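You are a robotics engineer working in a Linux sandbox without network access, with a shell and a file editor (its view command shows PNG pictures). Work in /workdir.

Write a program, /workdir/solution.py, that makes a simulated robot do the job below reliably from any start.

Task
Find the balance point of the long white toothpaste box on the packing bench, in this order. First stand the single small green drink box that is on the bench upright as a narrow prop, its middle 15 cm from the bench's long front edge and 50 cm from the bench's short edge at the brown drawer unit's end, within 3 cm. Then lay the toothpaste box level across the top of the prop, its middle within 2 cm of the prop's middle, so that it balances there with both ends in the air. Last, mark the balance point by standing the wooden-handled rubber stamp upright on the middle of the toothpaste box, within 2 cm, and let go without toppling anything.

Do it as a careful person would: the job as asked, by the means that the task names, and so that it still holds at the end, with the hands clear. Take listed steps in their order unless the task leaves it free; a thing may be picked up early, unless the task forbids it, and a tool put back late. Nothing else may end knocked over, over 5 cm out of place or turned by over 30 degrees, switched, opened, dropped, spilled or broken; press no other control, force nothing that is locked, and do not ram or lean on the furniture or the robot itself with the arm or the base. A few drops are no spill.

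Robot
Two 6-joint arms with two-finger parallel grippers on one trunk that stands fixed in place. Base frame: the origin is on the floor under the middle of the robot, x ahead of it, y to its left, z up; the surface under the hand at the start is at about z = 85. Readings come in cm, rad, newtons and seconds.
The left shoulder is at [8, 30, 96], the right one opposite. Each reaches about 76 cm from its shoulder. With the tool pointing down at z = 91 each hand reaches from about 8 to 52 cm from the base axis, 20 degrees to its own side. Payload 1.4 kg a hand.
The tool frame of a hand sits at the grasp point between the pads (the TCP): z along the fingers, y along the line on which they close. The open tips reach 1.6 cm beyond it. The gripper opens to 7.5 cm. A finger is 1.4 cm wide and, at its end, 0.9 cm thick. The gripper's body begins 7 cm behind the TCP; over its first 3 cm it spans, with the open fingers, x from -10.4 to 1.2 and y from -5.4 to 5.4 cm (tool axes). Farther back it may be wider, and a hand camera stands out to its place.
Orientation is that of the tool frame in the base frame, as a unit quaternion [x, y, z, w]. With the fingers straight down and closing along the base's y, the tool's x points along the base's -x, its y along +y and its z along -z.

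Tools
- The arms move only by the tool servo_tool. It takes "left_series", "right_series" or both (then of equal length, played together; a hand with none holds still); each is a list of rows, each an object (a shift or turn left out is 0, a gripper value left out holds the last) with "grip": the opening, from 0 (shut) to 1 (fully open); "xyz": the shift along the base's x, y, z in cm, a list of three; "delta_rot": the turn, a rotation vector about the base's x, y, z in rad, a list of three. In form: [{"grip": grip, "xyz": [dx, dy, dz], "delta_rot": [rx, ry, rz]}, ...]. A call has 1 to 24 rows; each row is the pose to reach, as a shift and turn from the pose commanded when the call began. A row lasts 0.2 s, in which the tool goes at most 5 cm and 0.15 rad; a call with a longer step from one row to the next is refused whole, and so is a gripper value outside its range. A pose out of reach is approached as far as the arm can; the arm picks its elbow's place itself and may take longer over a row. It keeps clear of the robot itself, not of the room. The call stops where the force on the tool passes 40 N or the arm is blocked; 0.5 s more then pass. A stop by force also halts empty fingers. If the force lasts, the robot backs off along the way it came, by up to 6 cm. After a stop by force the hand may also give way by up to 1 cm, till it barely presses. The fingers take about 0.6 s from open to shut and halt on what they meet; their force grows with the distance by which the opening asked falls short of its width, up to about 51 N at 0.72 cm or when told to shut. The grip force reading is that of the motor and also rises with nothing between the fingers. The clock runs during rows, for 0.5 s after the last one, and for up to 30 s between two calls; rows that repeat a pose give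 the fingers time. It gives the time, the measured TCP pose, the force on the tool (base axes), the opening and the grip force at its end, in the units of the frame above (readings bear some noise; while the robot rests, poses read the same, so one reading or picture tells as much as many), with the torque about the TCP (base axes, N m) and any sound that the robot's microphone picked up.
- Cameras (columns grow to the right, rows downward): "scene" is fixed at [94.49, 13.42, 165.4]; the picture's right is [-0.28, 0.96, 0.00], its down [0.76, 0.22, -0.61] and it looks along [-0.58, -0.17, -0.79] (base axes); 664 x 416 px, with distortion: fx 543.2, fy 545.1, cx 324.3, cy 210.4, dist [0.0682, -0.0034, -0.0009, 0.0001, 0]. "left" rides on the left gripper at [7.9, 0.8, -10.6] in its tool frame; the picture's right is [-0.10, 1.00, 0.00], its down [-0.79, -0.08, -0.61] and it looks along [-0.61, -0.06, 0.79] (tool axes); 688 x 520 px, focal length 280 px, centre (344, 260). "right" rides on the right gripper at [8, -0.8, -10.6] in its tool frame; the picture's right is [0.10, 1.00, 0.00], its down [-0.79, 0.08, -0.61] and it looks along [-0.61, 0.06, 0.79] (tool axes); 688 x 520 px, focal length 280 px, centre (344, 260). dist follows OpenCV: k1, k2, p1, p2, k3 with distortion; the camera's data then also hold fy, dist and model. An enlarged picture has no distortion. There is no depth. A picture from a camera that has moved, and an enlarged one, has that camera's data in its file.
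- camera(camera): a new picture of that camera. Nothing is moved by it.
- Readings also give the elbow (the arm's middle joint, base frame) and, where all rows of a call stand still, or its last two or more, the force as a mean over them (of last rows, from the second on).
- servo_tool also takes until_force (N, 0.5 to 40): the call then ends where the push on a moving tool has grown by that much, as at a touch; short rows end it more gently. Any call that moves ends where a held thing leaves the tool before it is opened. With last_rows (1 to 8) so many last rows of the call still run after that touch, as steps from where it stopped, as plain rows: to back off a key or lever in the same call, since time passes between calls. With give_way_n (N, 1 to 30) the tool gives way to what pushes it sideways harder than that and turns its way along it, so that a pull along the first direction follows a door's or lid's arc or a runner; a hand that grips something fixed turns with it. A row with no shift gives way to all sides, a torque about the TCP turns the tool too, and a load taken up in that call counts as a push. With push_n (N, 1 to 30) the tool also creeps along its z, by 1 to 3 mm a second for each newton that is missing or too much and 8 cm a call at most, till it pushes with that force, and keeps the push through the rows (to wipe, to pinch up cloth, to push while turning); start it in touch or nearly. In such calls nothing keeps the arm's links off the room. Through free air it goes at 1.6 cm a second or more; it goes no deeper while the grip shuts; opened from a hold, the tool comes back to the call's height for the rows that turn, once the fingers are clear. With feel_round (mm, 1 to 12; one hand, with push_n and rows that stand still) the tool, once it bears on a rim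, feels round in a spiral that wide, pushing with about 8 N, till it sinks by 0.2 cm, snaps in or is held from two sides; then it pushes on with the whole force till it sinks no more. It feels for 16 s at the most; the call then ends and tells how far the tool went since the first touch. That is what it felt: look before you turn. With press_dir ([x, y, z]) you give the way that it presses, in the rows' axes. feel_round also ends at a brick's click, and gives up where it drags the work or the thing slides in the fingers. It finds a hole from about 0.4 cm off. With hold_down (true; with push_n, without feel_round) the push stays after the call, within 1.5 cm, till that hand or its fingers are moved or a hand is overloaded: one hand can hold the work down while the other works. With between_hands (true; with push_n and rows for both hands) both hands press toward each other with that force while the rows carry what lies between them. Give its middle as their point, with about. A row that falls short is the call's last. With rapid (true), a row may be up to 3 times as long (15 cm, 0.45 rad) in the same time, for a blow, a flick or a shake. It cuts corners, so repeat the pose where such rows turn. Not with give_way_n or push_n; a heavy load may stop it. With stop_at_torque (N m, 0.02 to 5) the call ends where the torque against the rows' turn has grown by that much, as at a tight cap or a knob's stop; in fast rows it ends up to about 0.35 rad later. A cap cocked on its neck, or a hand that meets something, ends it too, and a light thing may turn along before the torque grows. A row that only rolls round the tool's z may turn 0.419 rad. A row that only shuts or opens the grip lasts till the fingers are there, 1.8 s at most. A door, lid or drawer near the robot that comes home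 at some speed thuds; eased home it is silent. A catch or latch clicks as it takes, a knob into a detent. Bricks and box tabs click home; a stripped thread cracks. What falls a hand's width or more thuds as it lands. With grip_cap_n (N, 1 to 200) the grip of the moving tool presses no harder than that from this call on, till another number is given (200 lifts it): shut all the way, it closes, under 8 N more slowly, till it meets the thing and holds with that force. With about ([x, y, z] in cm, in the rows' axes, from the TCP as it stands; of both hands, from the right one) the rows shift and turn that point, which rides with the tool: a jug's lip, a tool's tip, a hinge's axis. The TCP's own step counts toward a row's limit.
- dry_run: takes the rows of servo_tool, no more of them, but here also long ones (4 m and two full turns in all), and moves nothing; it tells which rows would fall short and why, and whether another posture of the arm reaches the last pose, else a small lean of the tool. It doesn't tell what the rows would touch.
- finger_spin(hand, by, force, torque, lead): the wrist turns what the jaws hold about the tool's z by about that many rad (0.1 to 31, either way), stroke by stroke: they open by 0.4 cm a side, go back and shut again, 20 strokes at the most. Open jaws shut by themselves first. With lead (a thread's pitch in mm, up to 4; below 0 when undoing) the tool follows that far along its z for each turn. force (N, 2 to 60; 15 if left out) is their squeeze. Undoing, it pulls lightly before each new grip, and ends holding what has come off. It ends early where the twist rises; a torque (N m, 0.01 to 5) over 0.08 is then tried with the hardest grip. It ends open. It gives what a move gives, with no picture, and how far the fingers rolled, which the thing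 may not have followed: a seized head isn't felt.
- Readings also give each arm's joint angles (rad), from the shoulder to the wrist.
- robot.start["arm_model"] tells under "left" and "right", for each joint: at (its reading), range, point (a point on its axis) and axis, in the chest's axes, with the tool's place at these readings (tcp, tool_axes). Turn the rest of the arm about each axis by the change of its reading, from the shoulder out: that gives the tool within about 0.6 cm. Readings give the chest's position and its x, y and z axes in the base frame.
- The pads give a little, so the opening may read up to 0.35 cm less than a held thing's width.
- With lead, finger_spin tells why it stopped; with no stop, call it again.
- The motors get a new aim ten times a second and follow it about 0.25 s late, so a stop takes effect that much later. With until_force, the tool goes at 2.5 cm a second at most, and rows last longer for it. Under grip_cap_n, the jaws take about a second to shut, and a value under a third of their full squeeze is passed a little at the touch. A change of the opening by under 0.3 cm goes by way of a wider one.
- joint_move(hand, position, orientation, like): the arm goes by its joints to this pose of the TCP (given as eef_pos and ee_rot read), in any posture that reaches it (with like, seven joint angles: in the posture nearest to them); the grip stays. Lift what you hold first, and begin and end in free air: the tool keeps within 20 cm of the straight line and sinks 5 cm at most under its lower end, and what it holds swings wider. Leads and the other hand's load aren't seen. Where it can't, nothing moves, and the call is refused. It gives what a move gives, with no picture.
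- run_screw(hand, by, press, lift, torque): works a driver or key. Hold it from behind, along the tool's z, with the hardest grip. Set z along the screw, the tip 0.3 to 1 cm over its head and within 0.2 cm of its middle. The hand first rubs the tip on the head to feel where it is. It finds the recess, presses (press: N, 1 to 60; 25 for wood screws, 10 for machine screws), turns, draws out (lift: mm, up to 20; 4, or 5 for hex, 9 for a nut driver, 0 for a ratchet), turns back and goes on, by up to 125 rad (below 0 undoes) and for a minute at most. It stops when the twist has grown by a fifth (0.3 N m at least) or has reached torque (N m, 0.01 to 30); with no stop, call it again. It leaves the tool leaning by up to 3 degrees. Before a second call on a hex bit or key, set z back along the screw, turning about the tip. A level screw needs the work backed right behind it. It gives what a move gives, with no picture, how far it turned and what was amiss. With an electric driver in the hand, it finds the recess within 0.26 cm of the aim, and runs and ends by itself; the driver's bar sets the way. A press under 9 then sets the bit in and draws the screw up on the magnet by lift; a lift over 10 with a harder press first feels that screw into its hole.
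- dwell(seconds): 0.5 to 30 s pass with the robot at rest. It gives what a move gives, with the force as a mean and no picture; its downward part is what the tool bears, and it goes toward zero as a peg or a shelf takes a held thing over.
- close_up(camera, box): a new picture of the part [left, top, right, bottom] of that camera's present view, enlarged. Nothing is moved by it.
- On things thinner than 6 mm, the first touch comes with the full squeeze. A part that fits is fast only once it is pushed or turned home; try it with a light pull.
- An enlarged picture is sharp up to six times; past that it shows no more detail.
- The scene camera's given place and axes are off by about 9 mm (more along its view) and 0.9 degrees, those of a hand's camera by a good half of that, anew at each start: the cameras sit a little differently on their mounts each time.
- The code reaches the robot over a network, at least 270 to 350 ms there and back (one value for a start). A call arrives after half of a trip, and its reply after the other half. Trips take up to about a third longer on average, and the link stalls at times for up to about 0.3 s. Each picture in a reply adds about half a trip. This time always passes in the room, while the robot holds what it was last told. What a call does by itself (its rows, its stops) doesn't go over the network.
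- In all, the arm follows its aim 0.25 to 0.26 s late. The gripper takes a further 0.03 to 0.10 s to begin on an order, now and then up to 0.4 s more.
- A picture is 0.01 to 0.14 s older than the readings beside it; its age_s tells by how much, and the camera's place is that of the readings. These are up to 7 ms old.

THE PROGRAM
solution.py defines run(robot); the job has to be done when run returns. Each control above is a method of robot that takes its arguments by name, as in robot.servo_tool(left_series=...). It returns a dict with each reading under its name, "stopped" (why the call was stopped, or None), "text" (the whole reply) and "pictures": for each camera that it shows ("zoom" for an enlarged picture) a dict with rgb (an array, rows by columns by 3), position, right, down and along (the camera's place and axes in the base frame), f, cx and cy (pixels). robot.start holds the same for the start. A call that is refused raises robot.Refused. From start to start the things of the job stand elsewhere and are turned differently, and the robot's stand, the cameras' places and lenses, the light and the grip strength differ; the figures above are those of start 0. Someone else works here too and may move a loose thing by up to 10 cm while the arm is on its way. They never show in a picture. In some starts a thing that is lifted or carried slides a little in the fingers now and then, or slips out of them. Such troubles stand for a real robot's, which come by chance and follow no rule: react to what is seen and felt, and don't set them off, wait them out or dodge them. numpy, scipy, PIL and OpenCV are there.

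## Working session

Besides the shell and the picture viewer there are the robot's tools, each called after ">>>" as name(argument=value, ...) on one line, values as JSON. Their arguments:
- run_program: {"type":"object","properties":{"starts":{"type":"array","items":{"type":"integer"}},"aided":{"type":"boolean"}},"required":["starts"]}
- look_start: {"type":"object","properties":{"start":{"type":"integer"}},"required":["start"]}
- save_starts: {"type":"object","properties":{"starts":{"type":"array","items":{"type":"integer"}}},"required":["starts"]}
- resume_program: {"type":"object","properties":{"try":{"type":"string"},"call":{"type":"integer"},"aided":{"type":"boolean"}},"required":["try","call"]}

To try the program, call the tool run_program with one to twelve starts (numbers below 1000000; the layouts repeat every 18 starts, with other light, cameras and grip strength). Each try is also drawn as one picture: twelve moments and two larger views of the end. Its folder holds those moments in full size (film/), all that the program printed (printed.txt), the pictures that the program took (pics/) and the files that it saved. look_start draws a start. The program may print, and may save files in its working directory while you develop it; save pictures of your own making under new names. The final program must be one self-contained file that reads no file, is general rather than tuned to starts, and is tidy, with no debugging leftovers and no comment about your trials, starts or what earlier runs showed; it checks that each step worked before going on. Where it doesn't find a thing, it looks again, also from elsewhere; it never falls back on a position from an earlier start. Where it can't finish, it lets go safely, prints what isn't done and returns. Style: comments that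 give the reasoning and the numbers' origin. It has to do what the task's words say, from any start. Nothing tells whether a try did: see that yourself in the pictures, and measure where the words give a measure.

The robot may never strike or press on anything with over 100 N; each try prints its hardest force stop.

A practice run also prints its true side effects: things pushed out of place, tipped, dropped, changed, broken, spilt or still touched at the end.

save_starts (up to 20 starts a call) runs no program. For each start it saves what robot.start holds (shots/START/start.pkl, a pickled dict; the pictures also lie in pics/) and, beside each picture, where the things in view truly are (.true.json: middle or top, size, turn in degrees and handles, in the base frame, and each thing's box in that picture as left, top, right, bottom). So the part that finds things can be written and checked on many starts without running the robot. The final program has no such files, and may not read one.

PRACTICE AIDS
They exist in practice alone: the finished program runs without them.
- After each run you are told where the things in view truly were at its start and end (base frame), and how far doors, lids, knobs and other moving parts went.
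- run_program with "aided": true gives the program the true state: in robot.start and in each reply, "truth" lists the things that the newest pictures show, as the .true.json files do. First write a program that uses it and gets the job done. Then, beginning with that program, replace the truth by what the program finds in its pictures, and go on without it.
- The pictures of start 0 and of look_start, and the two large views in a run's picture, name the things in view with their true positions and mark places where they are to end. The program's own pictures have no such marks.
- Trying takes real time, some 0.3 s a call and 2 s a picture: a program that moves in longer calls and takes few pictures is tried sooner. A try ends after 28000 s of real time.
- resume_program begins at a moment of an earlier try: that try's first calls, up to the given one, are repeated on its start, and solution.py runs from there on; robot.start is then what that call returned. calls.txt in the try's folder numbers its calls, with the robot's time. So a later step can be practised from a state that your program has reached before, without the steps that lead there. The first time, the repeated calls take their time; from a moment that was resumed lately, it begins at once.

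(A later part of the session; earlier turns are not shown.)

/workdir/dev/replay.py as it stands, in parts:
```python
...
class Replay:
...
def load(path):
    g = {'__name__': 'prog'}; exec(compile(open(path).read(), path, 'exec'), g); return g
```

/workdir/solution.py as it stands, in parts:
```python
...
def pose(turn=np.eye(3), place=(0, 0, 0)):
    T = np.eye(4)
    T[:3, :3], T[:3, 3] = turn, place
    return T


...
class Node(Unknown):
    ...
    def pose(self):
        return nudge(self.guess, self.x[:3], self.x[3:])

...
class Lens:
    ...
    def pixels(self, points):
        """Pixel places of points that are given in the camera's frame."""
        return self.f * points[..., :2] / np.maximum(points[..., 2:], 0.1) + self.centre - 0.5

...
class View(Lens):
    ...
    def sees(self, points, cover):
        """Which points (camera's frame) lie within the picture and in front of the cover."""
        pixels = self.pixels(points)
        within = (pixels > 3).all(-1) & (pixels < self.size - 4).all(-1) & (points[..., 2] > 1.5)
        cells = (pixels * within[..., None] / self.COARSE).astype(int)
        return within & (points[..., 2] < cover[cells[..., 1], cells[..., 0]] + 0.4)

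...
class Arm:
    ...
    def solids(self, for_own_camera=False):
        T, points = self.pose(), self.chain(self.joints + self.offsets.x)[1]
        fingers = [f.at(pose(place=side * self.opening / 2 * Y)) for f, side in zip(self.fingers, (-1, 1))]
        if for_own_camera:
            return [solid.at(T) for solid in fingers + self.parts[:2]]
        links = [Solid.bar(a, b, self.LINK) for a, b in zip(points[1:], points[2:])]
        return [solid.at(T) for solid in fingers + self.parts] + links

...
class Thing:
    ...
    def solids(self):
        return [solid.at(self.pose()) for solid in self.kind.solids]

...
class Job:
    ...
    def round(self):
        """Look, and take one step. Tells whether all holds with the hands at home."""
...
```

View /workdir/view/ov.png

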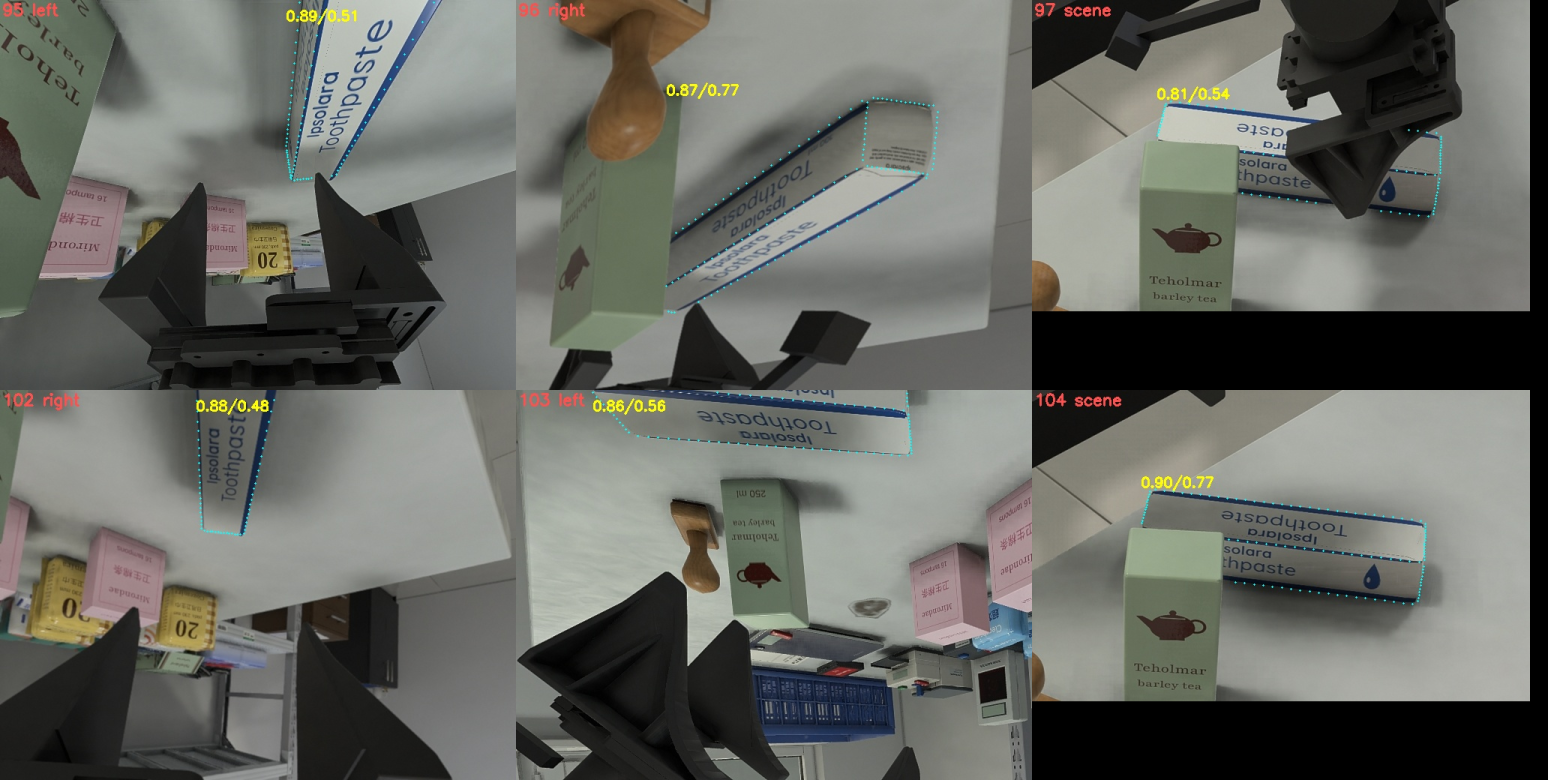

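```bash
cd /workdir; ls dev; sed -n 1,40p dev/t_replay.py 2>/dev/null; cat > /tmp/r305.py <<'EOF'
import sys,os,pickle; sys.path.insert(0,'/workdir/dev')
from replay import *
os.makedirs('/tmp/rp',exist_ok=True); os.chdir('/tmp/rp')
g=load('/workdir/runs/026_start305/solution.py')
W=g['World']; old=W.relocate_held; out=[]
def new(w,arm,views):
    r=old(w,arm,views)
    if arm.held.kind.name=='stamp':
        T=arm.pose()@arm.grasp
        for v in views:
            cover=v.cover(w.solids(but=[arm.held]))
            s=g['search'](v,arm.held.kind,[T],g['grid'](*[g['span'](0.8,0.4)]*3),g['spread'](0.6,0.6,4,5),cover)
            if not s.usable: continue
            m,_=g['marks_in'](v,arm.held.kind,s.node.pose()); P=m.inside[v.sees(m.inside,cover)]
            if not len(P): continue
            c=g['read'](v.colour,v.pixels(P))-v.grey
            print(g['_L'].n,getattr(getattr(v.camera,'arm',None),'hand','scene'),'score %.2f edge %.2f colour %.2f share %.2f'%(s.score,s.edge,s.colour,s.share),'grey',v.grey,'hue',np.percentile(np.degrees(np.arctan2(c[:,2],c[:,1])),[20,50,80]).round(),'chroma',np.percentile(np.hypot(c[:,1],c[:,2]),[20,50,80]),flush=True)
    return r
W.relocate_held=new
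try: g['run'](Replay('026_start305'))
except End: pass
EOF
OMP_NUM_THREADS=1 OPENBLAS_NUM_THREADS=1 timeout 570 python /tmp/r305.py
```

```text
__pycache__
ana1.py
ana2.py
build.sh
camerr.py
camerr2.py
clean_v9.py
col.py
edge0.py
edit.py
fing.py
heldstat.py
kin.py
main.py
mkds.py
mkheld.py
mksab.py
mont.py
moves.py
ov.py
pics.py
r1.py
r2.py
r3.py
release.py
replay.py
sab.py
slips.py
src_v1
src_v2
src_v3
src_v4
src_v5
src_v6
src_v7
src_v8
src_v9
summ.py
t_drop.py
t_ds.py
t_emb.py
t_emb2.py
t_face.py
t_find.py
t_hold.py
t_hold2.py
t_home.py
t_plan.py
t_scene.py
tail.py
tail_sab.py
tile.py
truthlog.py
util.py
vis0.py
152 right score 0.88 edge 0.78 colour 1.00 share 0.90 grey [ 5.08 -0.05 -0.02] hue [-54. -53. -51.] chroma [0.5  0.53 0.55]
152 left score 0.64 edge 0.69 colour 0.60 share 0.43 grey [ 4.99 -0.   -0.08] hue [-58. -53. -44.] chroma [0.06 0.25 0.5 ]
157 right score 0.87 edge 0.77 colour 0.99 share 0.91 grey [ 5.15 -0.05 -0.02] hue [-55. -54. -52.] chroma [0.5  0.53 0.54]
157 left score 0.63 edge 0.71 colour 0.56 share 0.79 grey [ 5.17 -0.01 -0.08] hue [-50. -46.  12.] chroma [0.04 0.41 0.46]
157 scene score 0.00 edge 0.41 colour 0.00 share 0.20 grey [ 4.85 -0.06 -0.04] hue [120. 120. 120.] chroma [0.09 0.1  0.1 ]
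164 right score 0.86 edge 0.77 colour 0.97 share 0.90 grey [ 5.15 -0.05 -0.02] hue [-56. -54. -51.] chroma [0.5  0.53 0.55]
164 left score 0.79 edge 0.63 colour 1.00 share 0.82 grey [ 5.08 -0.01 -0.08] hue [-51. -49. -49.] chroma [0.43 0.47 0.48]
164 scene score 0.00 edge 0.40 colour 0.00 share 0.19 grey [ 4.85 -0.06 -0.04] hue [-40. -33. -25.] chroma [0.02 0.02 0.02]
169 right score 0.88 edge 0.78 colour 1.00 share 0.92 grey [ 5.15 -0.05 -0.02] hue [-56. -55. -53.] chroma [0.52 0.54 0.55]
169 left score 0.59 edge 0.63 colour 0.56 share 0.83 grey [ 5.17 -0.01 -0.08] hue [-50. -49.  -2.] chroma [0.04 0.43 0.48]
173 right score 0.87 edge 0.78 colour 0.98 share 0.89 grey [ 5.15 -0.05 -0.02] hue [-55. -53. -51.] chroma [0.5  0.52 0.54]
173 left score 0.58 edge 0.61 colour 0.56 share 0.82 grey [ 5.18 -0.01 -0.08] hue [-50. -47. -10.] chroma [0.04 0.42 0.48]
177 right score 0.88 edge 0.78 colour 1.00 share 0.91 grey [ 5.15 -0.05 -0.02] hue [-55. -54. -52.] chroma [0.51 0.53 0.55]
177 left score 0.60 edge 0.63 colour 0.58 share 0.83 grey [ 5.01 -0.01 -0.08] hue [-51. -47. -31.] chroma [0.1  0.44 0.47]
184 right score 0.87 edge 0.76 colour 1.00 share 0.90 grey [ 5.15 -0.05 -0.02] hue [-55. -53. -52.] chroma [0.5  0.52 0.54]
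184 left score 0.58 edge 0.60 colour 0.56 share 0.81 grey [ 5.14 -0.01 -0.08] hue [-50. -49. -25.] chroma [0.08 0.41 0.47]
Done: the toothpaste box balances on the prop, and the stamp stands on its middle.
calls 193 cpu 186
```

```bash
cd /workdir; ls ds held | head -30; ls ds | wc -l; cat dev/t_ds.py; cat dev/t_hold2.py | head -50; cat dev/mkheld.py | head -40
```

```text
ds:
013_start10.pkl
013_start14.pkl
013_start17.pkl
013_start9.pkl
014_start100.pkl
014_start101.pkl
014_start102.pkl
015_start100.pkl
015_start103.pkl
015_start104.pkl
015_start105.pkl

held:
019_start217.pkl
019_start218.pkl
019_start219.pkl
019_start220.pkl
019_start221.pkl
020_start206.pkl
020_start215.pkl
020_start218.pkl
020_start222.pkl
stuck.pkl
11
from util import *
def records(kindname, step=1):
    k=0
    for f in sorted(glob.glob('/workdir/ds/*.pkl')):
        for r in pickle.load(open(f,'rb')):
            t=r['truth']
            if r['kind']!=kindname or (t.get('tilt') or 0)>6: continue
            if t.get('yaw') is None:
                if r['est'] is None or lean(r['est'])>0.1: continue
                T=pose(r['est'][:3,:3],np.add(t['centre'],r['off']))
            else: T=pose(rotation(t['yaw']*DEG*Z),np.add(t['centre'],r['off']))
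            k+=1
            if k%step: continue
            vs=[]
            for v in r['views']:
                view=View(dict(f=v['f'],cx=v['centre'][0],cy=v['centre'][1],rgb=cv2.imdecode(v['png'],1)),Node(v['cam'],np.ones(6)),[]); view.grey=v['grey']
                vs.append((v['name'],view,v['cover']))
            yield f.split('/')[-1][:-4],r,T,vs
NEAR=grid(*[span(0.8,0.4)]*3)
RING=np.array([s for s in grid(span(6,.5),span(6,.5),[0]) if np.linalg.norm(s)>2.6])
def evaluate(kinds,name,step=1,part=(0,1),false=True):
    res={k:[] for k in kinds}
    for i,(f,r,T,vs) in enumerate(records(name,step)):
        if i%part[1]!=part[0]: continue
        for key,(kind,flip) in kinds.items():
            T1=T@pose(rotation(flip*Z)); row=[]
            for nm,view,cover in vs:
                s=search(view,kind,[T1],NEAR,World.SLACK,cover); fs=(0,0,0)
                if false and s.share>0.3:
                    q=search(view,kind,[nudge(T1,turn=a*DEG*Z) for a in (-6,0,6)],RING,World.SLACK,cover)
                    d=inverse(T1)@q.node.pose()
                    if np.linalg.norm(d[:3,3])>2 and q.share>0.3: fs=(q.score,q.share,abs(d[0,3])>2*abs(d[1,3]))
                e=(inverse(T1)@s.node.pose())[:3,3]
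                row.append((s.score,s.share,getattr(s,'edge',0),getattr(s,'colour',0),*fs,*e,nm=='scene'))
            res[key].append((f,r['n'],np.array(row,float)))
    return res
def report(res):
    for key,rows in res.items():
        A=np.vstack([r[2] for r in rows]); A=A[A[:,1]>0.3]
        pc=lambda v,q:np.percentile(v,q).round(2) if len(v) else None
        best=[r[2][r[2][:,1]>0.3,0].max() if (r[2][:,1]>0.3).any() else 0 for r in rows]
        lat=A[(A[:,4]>0)&(A[:,6]==0),4]; lon=A[(A[:,4]>0)&(A[:,6]==1),4]
        print('%-10s n%d true'%(key,len(A)),pc(A[:,0],[2,10,25,50,90]),'best',pc(best,[0,3,10,50]),'edge',pc(A[:,2],[10,50]),'col',pc(A[:,3],[10,50]),'| false lat',len(lat),pc(lat,[50,90,99]),'lon',len(lon),pc(lon,[50,90]),'| err',np.sqrt((A[A[:,0]>.55,7:10]**2).mean(0)).round(2))
import sys, os, pickle, glob; sys.path.insert(0, '/workdir/dev')
from replay import *
import main as M
from main import *
np.set_printoptions(precision=2, suppress=True, linewidth=200)
class U(pickle.Unpickler):
    def persistent_load(s, k): return getattr(M, k)
def variant(turn_sigma, tighten=None):
    class H(Unknown):
        def __init__(s, shot):
            super().__init__([0.8, 0.12, 0.8] + [turn_sigma * DEG] * 3); s.shot, s.guess = shot, shot.arm.seat
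        def grasp(s): return pose(rotation(s.x[3:]), s.x[:3]) @ s.guess
        def pose(s): return s.shot.tool() @ s.grasp()
        def motions(s):
            tool = s.shot.tool()
            return [(s, twists_about(tool[:3, 3]) @ np.kron(np.eye(2), tool[:3, :3]))] + s.shot.motions()
    def rh(self, arm, views):
        M.Hold = H; ok = OLD(self, arm, views)
        if ok and tighten:
            hold = arm.held.node
            if np.linalg.norm(hold.x[3:]) > tighten * DEG: arm.seat = hold.grasp()
            else:
                hold.sigma[3:] = 1.3 * DEG
                for _ in range(2): Adjustment(self.sightings, 2).take()
                arm.grasp = hold.grasp()
        return ok
    return rh
OLD, OLDH = World.relocate_held, M.Hold
def v0(self, arm, views): M.Hold = OLDH; return OLD(self, arm, views)
V = {'now': v0, 's1.3': variant(1.3), 's3': variant(3), 's5': variant(5), 's6t6': variant(6, 6)}
if len(sys.argv) > 2: V = {k: V[k] for k in sys.argv[2].split(',')}
for f in sorted(glob.glob('/workdir/held/%s.pkl' % sys.argv[1])):
    run = os.path.basename(f)[:-4]; R = Replay(run); print(run)
    for name, fn in V.items():
        R.n, job = U(open(f, 'rb')).load(); job.robot = job.world.robot = R; w = job.world
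        World.relocate_held = fn; arm = next(a for a in job.arms if a.held); out = []; first = True; n = R.n
        while n < len(R.log) - 3:
            if R.log[n][0] == 'servo_tool':
                R.n = n
                for a in job.arms: a.read(R.log[n][2])
                if arm.opening > 4 or arm.opening < 1: break
                if R.log[n + 1][0] != 'servo_tool':
                    try: job.measure_grasp(arm) if first else job.watch(arm, Goal(w.paste))
                    except Setback as e: out.append('SETBACK')
                    first = False; T = arm.pose() @ arm.grasp; k = sum(s.node is w.stamp.node for s in w.sightings)
                    truth = {t['name']: t for m in range(n + 4) for t in R.log[m][2].get('truth') or []}
                    s = 'n%d l%.1f' % (k, lean(T) / DEG); d = T[:3, 3] - w.paste.pose()[:3, 3]
                    if truth:
                        t = truth['rubber stamp']; d = d - (np.array(t['centre']) - truth['toothpaste box']['centre']); s += '/%s' % t.get('tilt')
                    out.append(s + ' (%.1f %.1f %.1f)' % tuple(d))
# mkheld.py RUN : replay with the run's own code; pickle-free evaluation hook prints the hypotheses of relocate_held
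import sys, os; sys.path.insert(0, '/workdir/dev')
from replay import *
d = '/tmp/rp_' + sys.argv[1]; os.makedirs(d, exist_ok=True); os.chdir(d)
R = Replay(sys.argv[1], int(sys.argv[2])); g = load(R.dir + '/solution.py')
g['_flush'] = lambda keep: g['_VIEWS'].__delitem__(slice(0, -8))
if '_SAB' in g: g['_SAB'] = {}
old = g['World'].agreed; S = g['search']; DEG = g['DEG']
def agreed(w, kind, views, covers, poses, shifts, slack, expected=None, doubt=0.0):
    held = any(a.held and a.held.kind is kind for a in w.arms.values())
    if held and kind.name.startswith(sys.argv[3]):
        def search(view, kind, poses, shifts, sigma, cover):
            s = S(view, kind, poses, shifts, sigma, cover)
            a = g['apart'](s.node.pose(), expected)
            print('   ', 'FULL' if len(poses) > 1 else 'near', getattr(getattr(view.camera, 'arm', None), 'hand', 'scene'), '%.2f/%.2f  off %.2f cm %.1f deg' % (s.score, s.share, a[0], a[1] / DEG))
            return s
        g['search'] = search; print('call', g['_L'].n)
    r = old(w, kind, views, covers, poses, shifts, slack, expected, doubt); g['search'] = S
    return r
g['World'].agreed = agreed
try: g['run'](R)
except End: pass
```

```bash
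cd /workdir; ls; ls dev; wc -l solution.py; diff solution.py dev/clean_v9.py && echo same; cat dev/build.sh; grep -n "class Stamp" -A110 src/b_kinds.py
```

```text
dev
ds
held
pics
runs
shots
solution.py
src
start0
view
__pycache__
ana1.py
ana2.py
build.sh
camerr.py
camerr2.py
clean_v9.py
col.py
edge0.py
edit.py
fing.py
heldstat.py
kin.py
main.py
mkds.py
mkheld.py
mksab.py
mont.py
moves.py
ov.py
pics.py
r1.py
r2.py
r3.py
release.py
replay.py
sab.py
slips.py
src_v1
src_v2
src_v3
src_v4
src_v5
src_v6
src_v7
src_v8
src_v9
summ.py
t_drop.py
t_ds.py
t_emb.py
t_emb2.py
t_face.py
t_find.py
t_hold.py
t_hold2.py
t_home.py
t_plan.py
t_scene.py
tail.py
tail_sab.py
tile.py
truthlog.py
util.py
vis0.py
1834 solution.py
same
#!/bin/bash
# build.sh clean | dev [tailfile]
cd /workdir
cat src/[a-z]_*.py > dev/main.py
if [ "$1" = clean ]; then cp dev/main.py solution.py; elif [ "$1" = dev ]; then cat dev/main.py ${2:-dev/tail.py} > solution.py; fi
134:class Stamp(Carton):
135-    """A wooden block on a rubber plate, with a turned handle; measured on enlarged side views."""
136-    yaw_step, period = 12 * DEG, 2 * np.pi
137-    loose = [X, Y, Z]       # it is held by its round knob, which can roll any way
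138-    BLOCK, BLOCK_MIDDLE = np.array([6.1, 3.1, 1.7]), np.array([0, 0, -2.7])
139-    HANDLE = np.array([(0.86, -1.85), (0.72, -0.7), (0.69, -0.1), (0.86, 0.5), (1.26, 1.3), (1.49, 2.0), (1.5, 2.5),
140-                       (1.3, 3.1), (0.8, 3.58), (0.05, 3.88)])     # (radius, height above the stamp's middle)
141-    KNOB = np.array([0, 0, 2.25])
142-
143-    def body(self):
144-        ring = np.array([(np.cos(a), np.sin(a)) for a in np.arange(8) * np.pi / 4])
145-        neck, knob = [Solid(np.vstack([np.c_[r * ring, np.full(8, z)] for r, z in self.HANDLE[rows]]))
146-                      for rows in ([0, 2], [2, 5, 7, 9])]
147-        return [Solid.box((6.2, 3.2, 2.05), (0, 0, -2.875)), neck, knob]
148-
149-    def rests(self):
150-        # Upright; on the block's long side, the handle level; on the block's end, tipped till the knob touches.
151-        return [np.eye(3), rotation(np.pi / 2 * Y) @ rotation(np.pi / 2 * Z), rotation(111 * DEG * Y)]
152-
153-    def lookalikes(self):
154-        return []
155-
156-    def grips(self, turn):
157-        # The knob is round, so any level line will do that is within 30 degrees of square to the handle.
158-        lines = [turn.T @ rotation(angle * Z) @ X for angle in np.arange(0, 180, 15) * DEG]
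159-        width = 2 * self.HANDLE[:, 0].max()
160-        return [(self.KNOB, line, width, 10 * line[2] ** 2) for line in lines if abs(line[2]) < 0.5]
161-
162-    def seated(self, seen, _square):
163-        return nudge(seen, -apply(seen, self.KNOB) * Y)
164-
165-    def marks(self, eye):
166-        block = box_marks(self.BLOCK, eye, 0.35, self.BLOCK_MIDDLE)
167-        rim = block[2].any(1)
168-        # The handle's silhouette: on each circle of its profile, where the surface normal is square to the view.
169-        shares = np.linspace(0, 1, 3, endpoint=False)[:, None, None] + 1 / 6
170-        r, z = (self.HANDLE[:-1] + shares * np.diff(self.HANDLE, axis=0)).reshape(-1, 2).T
171-        dr, dz = np.tile(np.diff(self.HANDLE, axis=0), (3, 1)).T
172-        cosine = (r - dr / dz * (z - eye[2])) / (np.hypot(*eye[:2]) + 1e-6)
173-        r, z, dr, dz, cosine = [np.tile(v[abs(cosine) < 1], 2) for v in (r, z, dr, dz, cosine)]
174-        angle = np.arctan2(eye[1], eye[0]) + np.repeat([1, -1], len(r) // 2) * np.arccos(cosine)
175-        radial = np.c_[np.cos(angle), np.sin(angle), 0 * angle]
176-        handle, normal = r[:, None] * radial + z[:, None] * Z, unit(dz[:, None] * radial - dr[:, None] * Z)
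177-        points = np.vstack([block[0][rim], handle])
178-        along = np.vstack([block[1][rim], unit(np.cross(normal, handle - eye))])
179-        outward = np.vstack([block[2][rim], normal])
180-        # Wood in front of wood shows no edge: keep the points just beside which the view passes the stamp by.
181-        free = np.all([np.isinf(s.entry(eye, points + 0.3 * outward - eye)) for s in self.solids[1:]], axis=0)
182-        free[rim.sum():] &= np.isinf(self.solids[0].entry(eye, (handle + 0.2 * normal - eye)))
183-        points, along, outward = points[free], along[free], outward[free]
184-        knob = self.KNOB + 1.4 * unit(eye - self.KNOB) + grid(*[(-0.6, 0.6)] * 3)
185-        neck = np.outer([-1.2, -0.4, 0.4, 1.1], Z) + 0.7 * unit(eye * [1, 1, 0])
186-        faces = face_points(self.BLOCK, eye, [(-0.8, -0.4, 0.4, 0.8), (-0.6, 0.6), (0.4,)], self.BLOCK_MIDDLE)
187-        # The knob counts twice: it is plain wood from every side, whereas the block bears a label.
188-        return Marks(points, along, outward, np.vstack([knob, knob, neck, faces]), (points + 0.6 * outward)[::2])
189-
190-
191-class OpenFingers:
192-    """The two open fingers as their own hand's camera sees them, in the tool frame."""
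193-    colour_reach, pass_mark = 0.0, 0.5
194-    # One finger's silhouette, traced in hand-camera pictures: back edge, tip, outer edge; y from the pad's face.
195-    TRACE = np.array([(-3.77, 0, -3.1), (-0.99, -0.02, 0.92), (0.32, -0.02, 1.6), (0.66, 0.22, 1.58),
196-                      (0.88, 0.6, -1.54), (0.94, 1.4, -3.58), (1.0, 2.03, -5.28)])
197-
198-    def likeness(self, colour):
199-        return ramp(-colour[..., 0], 0.3, 0.6)      # the fingers are less than half as bright as the bench
200-
201-    def marks(self, eye):
202-        rows = []
203-        for side, (a, b, n) in itertools.product((-1, 1), zip(self.TRACE, self.TRACE[1:], (12, 6, 3, 8, 6, 4))):
204-            points = (a + np.outer((np.arange(n) + 0.5) / n, b - a) + OPEN / 2 * Y) * [1, side, 1]
205-            along = np.tile(unit((b - a) * [1, side, 1]), (n, 1))
206-            rows.append(np.hstack([points, along, side * unit(np.cross(along, points - eye))]))
207-        points, along, outward = np.hsplit(np.vstack(rows), 3)
208-        return Marks(points, along, outward, points - 0.15 * outward, points + 0.25 * outward)
209-
210-
211-class BenchEdge:
212-    """One edge of the bench's top: a line through its frame's origin, of which a stretch is looked at."""
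213-    colour_reach, pass_mark = 0.0, 0.45
214-
215-    def __init__(self, along, stretch):
216-        self.along, self.stretch = along, stretch
217-
218-    def likeness(self, colour):
219-        return np.zeros(colour.shape[:-1], np.float32)
220-
221-    def marks(self, _eye):
222-        points = np.outer(np.arange(*self.stretch, 0.7), self.along)
223-        return Marks(points, np.tile(self.along, (len(points), 1)), 0 * points, points[:0], points[:0])
224-
225-
226-# Sizes are measured on enlarged pictures, weights (N) from the arm's sag. The drink box is soft: it is
227-# squeezed flatter by 2 mm at a grip of 11 N and dents at the full one. The other two are stiff.
228-# A true outline scores about 0.7 to 0.9; each pass mark lies between that and what a misplaced outline scores.
229-DRINK = Carton("drink box", (5.3, 4.0, 12.5), hue=(-121, 24), chroma=(0.04, 0.09), pass_mark=0.58,
230-               weight=2.6, squeeze=12, emblem=((0, 2.0, 2.2), 0))
231-PASTE = StripedCarton("toothpaste box", (18.5, 4.2, 3.8), hue=(128, 24), chroma=(0.05, 0.14), pass_mark=0.6,
232-                      weight=1.2, squeeze=35, emblem=((-6.05, 2.1, 0), 128))
233-STAMP = Stamp("stamp", (6.2, 3.2, 7.8), hue=(-48, 12), chroma=(0.14, 0.26), pass_mark=0.53, weight=0.4, squeeze=25)
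234-# The nearest of the other goods. Two of them stand side by side, and an outline across both can score 0.6.
235-PINK = Carton("pink box", (8.5, 5.8, 10.0), hue=(18, 24), chroma=(0.05, 0.10), pass_mark=0.68)
236-FINGERS = OpenFingers()
237-# The robot faces the bench's front edge; seen from there, the brown drawer unit stands off the left end.
238-FRONT_EDGE, END_EDGE = BenchEdge(Y, (-48, 44)), BenchEdge(X, (2 - FROM_FRONT, 36 - FROM_FRONT))
239-
```

```bash
cd /workdir; cat dev/t_ds.py; cat /tmp/r305.py; ls ds | head; ls ds | wc -l; ls runs | tail -15
```

```text
from util import *
def records(kindname, step=1):
    k=0
    for f in sorted(glob.glob('/workdir/ds/*.pkl')):
        for r in pickle.load(open(f,'rb')):
            t=r['truth']
            if r['kind']!=kindname or (t.get('tilt') or 0)>6: continue
            if t.get('yaw') is None:
                if r['est'] is None or lean(r['est'])>0.1: continue
                T=pose(r['est'][:3,:3],np.add(t['centre'],r['off']))
            else: T=pose(rotation(t['yaw']*DEG*Z),np.add(t['centre'],r['off']))
            k+=1
            if k%step: continue
            vs=[]
            for v in r['views']:
                view=View(dict(f=v['f'],cx=v['centre'][0],cy=v['centre'][1],rgb=cv2.imdecode(v['png'],1)),Node(v['cam'],np.ones(6)),[]); view.grey=v['grey']
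                vs.append((v['name'],view,v['cover']))
            yield f.split('/')[-1][:-4],r,T,vs
NEAR=grid(*[span(0.8,0.4)]*3)
RING=np.array([s for s in grid(span(6,.5),span(6,.5),[0]) if np.linalg.norm(s)>2.6])
def evaluate(kinds,name,step=1,part=(0,1),false=True):
    res={k:[] for k in kinds}
    for i,(f,r,T,vs) in enumerate(records(name,step)):
        if i%part[1]!=part[0]: continue
        for key,(kind,flip) in kinds.items():
            T1=T@pose(rotation(flip*Z)); row=[]
            for nm,view,cover in vs:
                s=search(view,kind,[T1],NEAR,World.SLACK,cover); fs=(0,0,0)
                if false and s.share>0.3:
                    q=search(view,kind,[nudge(T1,turn=a*DEG*Z) for a in (-6,0,6)],RING,World.SLACK,cover)
                    d=inverse(T1)@q.node.pose()
                    if np.linalg.norm(d[:3,3])>2 and q.share>0.3: fs=(q.score,q.share,abs(d[0,3])>2*abs(d[1,3]))
                e=(inverse(T1)@s.node.pose())[:3,3]
                row.append((s.score,s.share,getattr(s,'edge',0),getattr(s,'colour',0),*fs,*e,nm=='scene'))
            res[key].append((f,r['n'],np.array(row,float)))
    return res
def report(res):
    for key,rows in res.items():
        A=np.vstack([r[2] for r in rows]); A=A[A[:,1]>0.3]
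        pc=lambda v,q:np.percentile(v,q).round(2) if len(v) else None
        best=[r[2][r[2][:,1]>0.3,0].max() if (r[2][:,1]>0.3).any() else 0 for r in rows]
        lat=A[(A[:,4]>0)&(A[:,6]==0),4]; lon=A[(A[:,4]>0)&(A[:,6]==1),4]
        print('%-10s n%d true'%(key,len(A)),pc(A[:,0],[2,10,25,50,90]),'best',pc(best,[0,3,10,50]),'edge',pc(A[:,2],[10,50]),'col',pc(A[:,3],[10,50]),'| false lat',len(lat),pc(lat,[50,90,99]),'lon',len(lon),pc(lon,[50,90]),'| err',np.sqrt((A[A[:,0]>.55,7:10]**2).mean(0)).round(2))
import sys,os,pickle; sys.path.insert(0,'/workdir/dev')
from replay import *
os.makedirs('/tmp/rp',exist_ok=True); os.chdir('/tmp/rp')
g=load('/workdir/runs/026_start305/solution.py')
W=g['World']; old=W.relocate_held; out=[]
def new(w,arm,views):
    r=old(w,arm,views)
    if arm.held.kind.name=='stamp':
        T=arm.pose()@arm.grasp
        for v in views:
            cover=v.cover(w.solids(but=[arm.held]))
            s=g['search'](v,arm.held.kind,[T],g['grid'](*[g['span'](0.8,0.4)]*3),g['spread'](0.6,0.6,4,5),cover)
            if not s.usable: continue
            m,_=g['marks_in'](v,arm.held.kind,s.node.pose()); P=m.inside[v.sees(m.inside,cover)]
            if not len(P): continue
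            c=g['read'](v.colour,v.pixels(P))-v.grey
            print(g['_L'].n,getattr(getattr(v.camera,'arm',None),'hand','scene'),'score %.2f edge %.2f colour %.2f share %.2f'%(s.score,s.edge,s.colour,s.share),'grey',v.grey,'hue',np.percentile(np.degrees(np.arctan2(c[:,2],c[:,1])),[20,50,80]).round(),'chroma',np.percentile(np.hypot(c[:,1],c[:,2]),[20,50,80]),flush=True)
    return r
W.relocate_held=new
try: g['run'](Replay('026_start305'))
except End: pass
013_start10.pkl
013_start14.pkl
013_start17.pkl
013_start9.pkl
014_start100.pkl
014_start101.pkl
014_start102.pkl
015_start100.pkl
015_start103.pkl
015_start104.pkl
11
024_start101
024_start102
024_start104
024_start113
025_start300
025_start301
025_start302
025_start303
025_start304
025_start305
025_start306
025_start307
025_start308
026_start303
026_start305
```

```bash
cd /workdir; cat src/a_base.py src/b_kinds.py | sed -n 1,330p
```

```text
"""Stand the drink box as a prop, balance the toothpaste box on it, stand the stamp on top.

Units are cm and rad; a pose is a 4 x 4 matrix in the base frame unless its name says otherwise.

The arms' readings and the cameras' given places are off by more than the job allows, so all that
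is seen goes into one least-squares estimate (World): outlines of known size are fitted to the
pictures, and the things' poses, the scene camera's error and the arms' joint offsets are solved
together. The job itself is a loop: look, take the first step that does not hold yet, plan it, do it.
"""
import itertools
from collections import namedtuple
from contextlib import suppress

import cv2
import numpy as np
from scipy.spatial import ConvexHull

BENCH_Z = 85.0                      # the surface under the hands, from the robot's description
FROM_FRONT, FROM_END = 15.0, 50.0   # the prop's place, from the task
OPEN = 7.5                          # the gripper's full opening
HANDS = ("left", "right")
X, Y, Z = np.eye(3)
DEG = np.pi / 180


# ---------------------------------------------------------------------------------- geometry

def rotation(vector):
    return cv2.Rodrigues(np.asarray(vector, float))[0]


def rotvec(matrix):
    return cv2.Rodrigues(np.ascontiguousarray(matrix))[0].ravel()


def unit(v):
    return v / (np.linalg.norm(v, axis=-1, keepdims=True) + 1e-12)


def wrap(angle):
    return (angle + np.pi) % (2 * np.pi) - np.pi


def ramp(value, low, high):
    return np.clip((value - low) / (high - low), 0, 1)


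def grid(*axes):
    return np.array(list(itertools.product(*axes)), float)


def span(half, step):
    """Evenly spaced values from -half to half, zero among them."""
    return step * np.arange(-int(half / step + 1e-6), int(half / step + 1e-6) + 1)


def pose(turn=np.eye(3), place=(0, 0, 0)):
    T = np.eye(4)
    T[:3, :3], T[:3, 3] = turn, place
    return T


def inverse(T):
    return pose(T[:3, :3].T, -T[:3, :3].T @ T[:3, 3])


def apply(T, points):
    return np.asarray(points) @ T[:3, :3].T + T[:3, 3]


def nudge(T, shift=(0, 0, 0), turn=(0, 0, 0)):
    """T shifted, and turned about its own origin; both in base axes."""
    return pose(rotation(turn) @ T[:3, :3], T[:3, 3] + shift)


def twists_about(point):
    """Maps a small (shift, turn about point) to the same motion as (shift, turn about the origin)."""
    M = np.eye(6)
    M[:3, 3:] = np.cross(point, np.eye(3)).T
    return M


def lean(T):
    """Angle of a pose's z axis from the vertical."""
    return np.arccos(np.clip(T[2, 2], -1, 1))


def aside(a, b):
    """Horizontal distance between two poses."""
    return np.linalg.norm(a[:2, 3] - b[:2, 3])


def apart(a, b):
    """Distance and angle between two poses."""
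    return np.linalg.norm(a[:3, 3] - b[:3, 3]), np.linalg.norm(rotvec(a[:3, :3] @ b[:3, :3].T))


def off_by(a, b, lever):
    """The distance between two poses, or what the turn between them makes at `lever` cm if that is more."""
    return max(np.multiply(apart(a, b), (1, lever)))


def tool_pose(point, heading, tilt):
    """The fingers close along a level line and point `tilt` from straight down toward `heading`."""
    return pose(rotation(heading * Z) @ rotation(-tilt * Y) @ np.diag([-1.0, 1.0, -1.0]), point)


class Solid:
    """A convex body: its corners, and planes [n, d] with n . p + d <= 0 inside."""

    def __init__(self, corners, planes=None):
        self.corners = np.asarray(corners, float)
        self.planes = np.unique(ConvexHull(corners).equations.round(6), axis=0) if planes is None else planes

    @staticmethod
    def box(size, middle=(0, 0, 0)):
        half, normals = np.divide(size, 2), np.vstack([np.eye(3), -np.eye(3)])
        corners = grid(*[(-h, h) for h in half]) + middle
        return Solid(corners, np.c_[normals, -np.tile(half, 2) - normals @ np.asarray(middle, float)])

    @staticmethod
    def bar(a, b, width):
        along = unit(b - a)
        across = unit(np.cross(along, Z + 0.01 * X))
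        frame = pose(np.c_[along, across, np.cross(along, across)], (a + b) / 2)
        return Solid.box((np.linalg.norm(b - a) + width, width, width)).at(frame)

    def at(self, T):
        return Solid(apply(T, self.corners), self.planes @ inverse(T))

    def skin(self, step=1.5):
        """Points about `step` apart all over the surface."""
        points = []
        for triangle in self.corners[ConvexHull(self.corners).simplices]:
            n = int(np.linalg.norm(triangle - np.roll(triangle, 1, 0), axis=1).max() / step * 2) + 1
            points += [np.array([i, j, n - i - j]) @ triangle / n for i in range(n + 1) for j in range(n + 1 - i)]
        points = np.vstack([self.corners, points])
        return np.vstack([self.corners, points[np.unique((points / step).round(), axis=0, return_index=True)[1]]])

    def entry(self, eye, rays):
        """How many ray lengths from the eye each ray enters the solid; infinite where it misses."""
        slope = rays @ self.planes[:, :3].T
        crossing = -(self.planes[:, :3] @ eye + self.planes[:, 3]) / np.where(abs(slope) < 1e-9, 1e-9, slope)
        enter = np.where(slope <= -1e-9, crossing, -np.inf).max(-1)
        leave = np.where(slope > -1e-9, crossing, np.inf).min(-1)
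        return np.where((enter < leave) & (leave > 0), enter, np.inf)


def distances(points, solids):
    """Lower bounds of the distances from the solids (rows) to the points (columns); below zero inside."""
    if not solids:
        return np.full((1, len(points)), np.inf)
    planes = np.vstack([solid.planes for solid in solids])
    firsts = np.cumsum([0] + [len(solid.planes) for solid in solids[:-1]])
    return np.maximum.reduceat(planes[:, :3] @ points.T + planes[:, 3:], firsts)


class Unknown:
    """Numbers to be estimated, expected near zero with the spread `sigma`."""

    def __init__(self, sigma):
        self.sigma = np.array(sigma, float)
        self.x = np.zeros(len(self.sigma))


class Node(Unknown):
    """An estimated pose: a first guess, and an unknown shift and turn from it."""

    def __init__(self, guess, sigma):
        super().__init__(sigma)
        self.guess = guess

    def pose(self):
        return nudge(self.guess, self.x[:3], self.x[3:])

    def motions(self):
        """Each unknown that the pose hangs on, with the motion that it gives to the pose."""
        return [(self, twists_about(self.guess[:3, 3] + self.x[:3]))]


def spread(sideways, up, tilt, yaw):
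    return [sideways, sideways, up, tilt * DEG, tilt * DEG, yaw * DEG]


# ------------------------------------------------------------------------ what things look like

# What an eye should see of a thing, in the thing's frame: points on its edges with the edges' directions;
# the outward direction where the thing's own colour ends at that edge (else zero); and points that
# should (inside) and should not (outside) have that colour.
Marks = namedtuple("Marks", "points along outward inside outside")


def box_marks(size, eye, step, middle=np.zeros(3)):
    """Edge points of a box with their directions and, on its silhouette, outward directions."""
    half, eye = np.divide(size, 2), eye - middle
    rows = []
    for a, signs in itertools.product(range(3), itertools.product((-1, 1), repeat=2)):
        others = [k for k in range(3) if k != a]
        faces_seen = np.sum(signs * eye[others] > half[others])
        if faces_seen:
            # The edges are rounded by 1 to 2 mm, so they show slightly inside the box, and not at its corners.
            points = np.zeros((max(3, int(size[a] / step)), 3))
            points[:, a] = np.linspace(-1, 1, len(points)) * (half[a] - 0.35)
            points[:, others] = signs * (half[others] - 0.05)
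            along = np.tile(np.eye(3)[a], (len(points), 1))
            outward = unit(np.cross(along, points - eye))
            outward *= np.sign(outward[:, others] @ signs)[:, None] * (faces_seen == 1)
            rows.append(np.hstack([points + middle, along, outward]))
    return np.hsplit(np.vstack(rows), 3) if rows else [np.zeros((0, 3))] * 3


def face_points(size, eye, shares, middle=np.zeros(3), axes=range(3)):
    """Points on the faces that the eye sees; `shares` gives their places along each axis, from -1 to 1."""
    half, eye = np.divide(size, 2), eye - middle
    faces = [grid(*[[np.sign(eye[a])] if k == a else shares[k] for k in range(3)]) * half + middle
             for a in axes if abs(eye[a]) - half[a] > 0.2 * np.linalg.norm(eye)]
    return np.vstack(faces) if faces else np.zeros((0, 3))


class Carton:
    """A box of one colour, standing on its x-y face.

    Colours are given as hue (direction, degrees) and chroma (length) of (log R/G, log B/G) relative to the
    bench's grey, which cancels each camera's brightness and colour cast. `hue` is (middle, half width) and
    `chroma` the range over which the colour goes from doubtful to certain, both read off the cameras' pictures.
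    An outline is believed if it scores above `pass_mark`. `emblem` is the place and hue of a print on the +y face;
    it is repeated on the -y face, and tells which way up the box is.
    """
    yaw_step = 9 * DEG      # a step of the search moves a corner by about 0.5 cm
    period = np.pi          # the yaw after which its looks repeat
    colour_reach = 0.0      # how far from an inside point its colour may lie
    loose = [Y]             # the tool's axes about which it can turn between the pads
    twins = [np.eye(3)]     # the turns that keep the same way up and hardly change its looks

    def __init__(self, name, size, hue, chroma, pass_mark, weight=0.0, squeeze=0.0, emblem=None):
        self.name, self.size, self.hue, self.chroma, self.pass_mark = name, np.array(size), hue, chroma, pass_mark
        self.weight, self.squeeze, self.emblem = weight, squeeze, emblem
        self.solids = self.body()
        self.skin = np.vstack([solid.skin() for solid in self.solids])

    def body(self):
        return [Solid.box(self.size)]

    def rests(self):
        """The turns, apart from yaw, in which it can rest on a level surface; the proper one first."""
        return [np.eye(3), rotation(np.pi / 2 * Y), rotation(np.pi / 2 * Y) @ rotation(np.pi / 2 * Z)]

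    def outlines(self):
        """For each way of resting, the turns to be tried in a search."""
        return [[rotation(yaw * Z) @ turn for yaw in np.arange(0, self.period, self.yaw_step)] for turn in self.rests()]

    def lookalikes(self):
        """The turns about its own axes that leave its outline much the same, but not which way is up."""
        return [rotation(np.pi * Y)]

    def grips(self, turn):
        """Where to take it when it is turned so: points and closing lines in its own frame, widths and costs."""
        # Above the middle, so that it hangs upright by itself and the hand's camera stays clear of the bench.
        # Across its narrow side, the open fingers have the more room.
        return [(height * Z, np.eye(3)[k], self.size[k], 1.0 - k) for k in (0, 1) if abs(turn[2, k]) < 0.3
                for height in ([2.5] if abs(turn[2, 2]) > 0.7 else [2.5, 0.5])]

    def seated(self, seen, square):
        """The pose in the tool nearest to the one seen: the pads centre it, and hold it as square as `square` is."""
        turn = rotvec(seen[:3, :3] @ square[:3, :3].T)
        return pose(rotation(turn * Y) @ square[:3, :3], seen[:3, 3] * [1, 0, 1])

    def drop(self, turn):
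        """How far the lowest point lies below the middle."""
        return -(self.skin @ turn[2, :3]).min()

    def likeness(self, colour):
        a, b = colour[..., 1], colour[..., 2]
        off_hue = abs(wrap(np.arctan2(b, a) - self.hue[0] * DEG)) / DEG
        return ramp(np.hypot(a, b), *self.chroma) * ramp(-off_hue, -1.5 * self.hue[1], -self.hue[1])

    def marks(self, eye):
        points, along, outward = box_marks(self.size, eye, 0.5)
        inside = face_points(self.size, eye, [(-0.7, 0, 0.7), (-0.7, 0, 0.7), np.linspace(-0.88, 0.88, 6)])
        return Marks(points, along, outward, inside, (points + 0.7 * outward)[outward.any(1)][::2])


class StripedCarton(Carton):
    """A long white box, told from the pale bench by a blue stripe along one edge of its top and of each side."""
    yaw_step, period, colour_reach = 4 * DEG, 2 * np.pi, 0.2
    twins = [np.eye(3), rotation(np.pi * Z)]
    STRIPES = [(Z, -Y), (Y, -Z), (-Y, -Z)]      # each printed face, and the way across it to its stripe (5 mm wide)

    def rests(self):
        return [rotation(k * np.pi / 2 * X) for k in range(4)]

    def lookalikes(self):
        return self.rests()[1:]     # its section is nearly square

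    def grips(self, turn):
        # Best at its middle, where its weight does not turn it in the fingers.
        return [(x * X, np.eye(3)[k], self.size[k], abs(x)) for k in (1, 2) if abs(turn[2, k]) < 0.3
                for x in (0, -2, 2, -5.5, 5.5)]

    def marks(self, eye):
        (points, along, outward), ends = box_marks(self.size, eye, 0.6), box_marks(self.size, eye, 0.3)
        long, short = along[:, 0] > 0, ends[1][:, 0] == 0
        white = face_points(self.size, eye, [(-0.9, -0.7, 0.7, 0.9), (0,), (0,)], axes=(1, 2))
        inside, outside = [points[:0]], [(points + 0.9 * outward)[long & outward.any(1)][::4], white]
        blue_ends = np.zeros_like(points)
        for face, across in self.STRIPES:
            if (eye - face * self.size / 2) @ face > 0.22 * np.linalg.norm(eye):
                blue_ends[long & (points @ face > 0) & (points @ across > 0)] = across
                # Only the ends of a stripe tell where the box lies lengthwise, so the points crowd there.
                middle = (face + across) * self.size / 2 - 0.25 * across
                inside.append(middle + np.outer(np.outer((-1, 1), (1, 3, 5, 6.5, 7.3, 7.8, 8.3, 8.8)), X))
                outside.append(middle + np.outer(np.outer((-1, 1), np.linspace(9.9, 11.4, 8)), X))
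        return Marks(np.vstack([points[long], ends[0][short]]), np.vstack([along[long], ends[1][short]]),
                     np.vstack([blue_ends[long], 0 * ends[2][short]]), np.vstack(inside), np.vstack(outside))


class Stamp(Carton):
    """A wooden block on a rubber plate, with a turned handle; measured on enlarged side views."""
    yaw_step, period = 12 * DEG, 2 * np.pi
    loose = [X, Y, Z]       # it is held by its round knob, which can roll any way
    BLOCK, BLOCK_MIDDLE = np.array([6.1, 3.1, 1.7]), np.array([0, 0, -2.7])
    HANDLE = np.array([(0.86, -1.85), (0.72, -0.7), (0.69, -0.1), (0.86, 0.5), (1.26, 1.3), (1.49, 2.0), (1.5, 2.5),
                       (1.3, 3.1), (0.8, 3.58), (0.05, 3.88)])     # (radius, height above the stamp's middle)
    KNOB = np.array([0, 0, 2.25])

    def body(self):
        ring = np.array([(np.cos(a), np.sin(a)) for a in np.arange(8) * np.pi / 4])
        neck, knob = [Solid(np.vstack([np.c_[r * ring, np.full(8, z)] for r, z in self.HANDLE[rows]]))
                      for rows in ([0, 2], [2, 5, 7, 9])]
        return [Solid.box((6.2, 3.2, 2.05), (0, 0, -2.875)), neck, knob]
```

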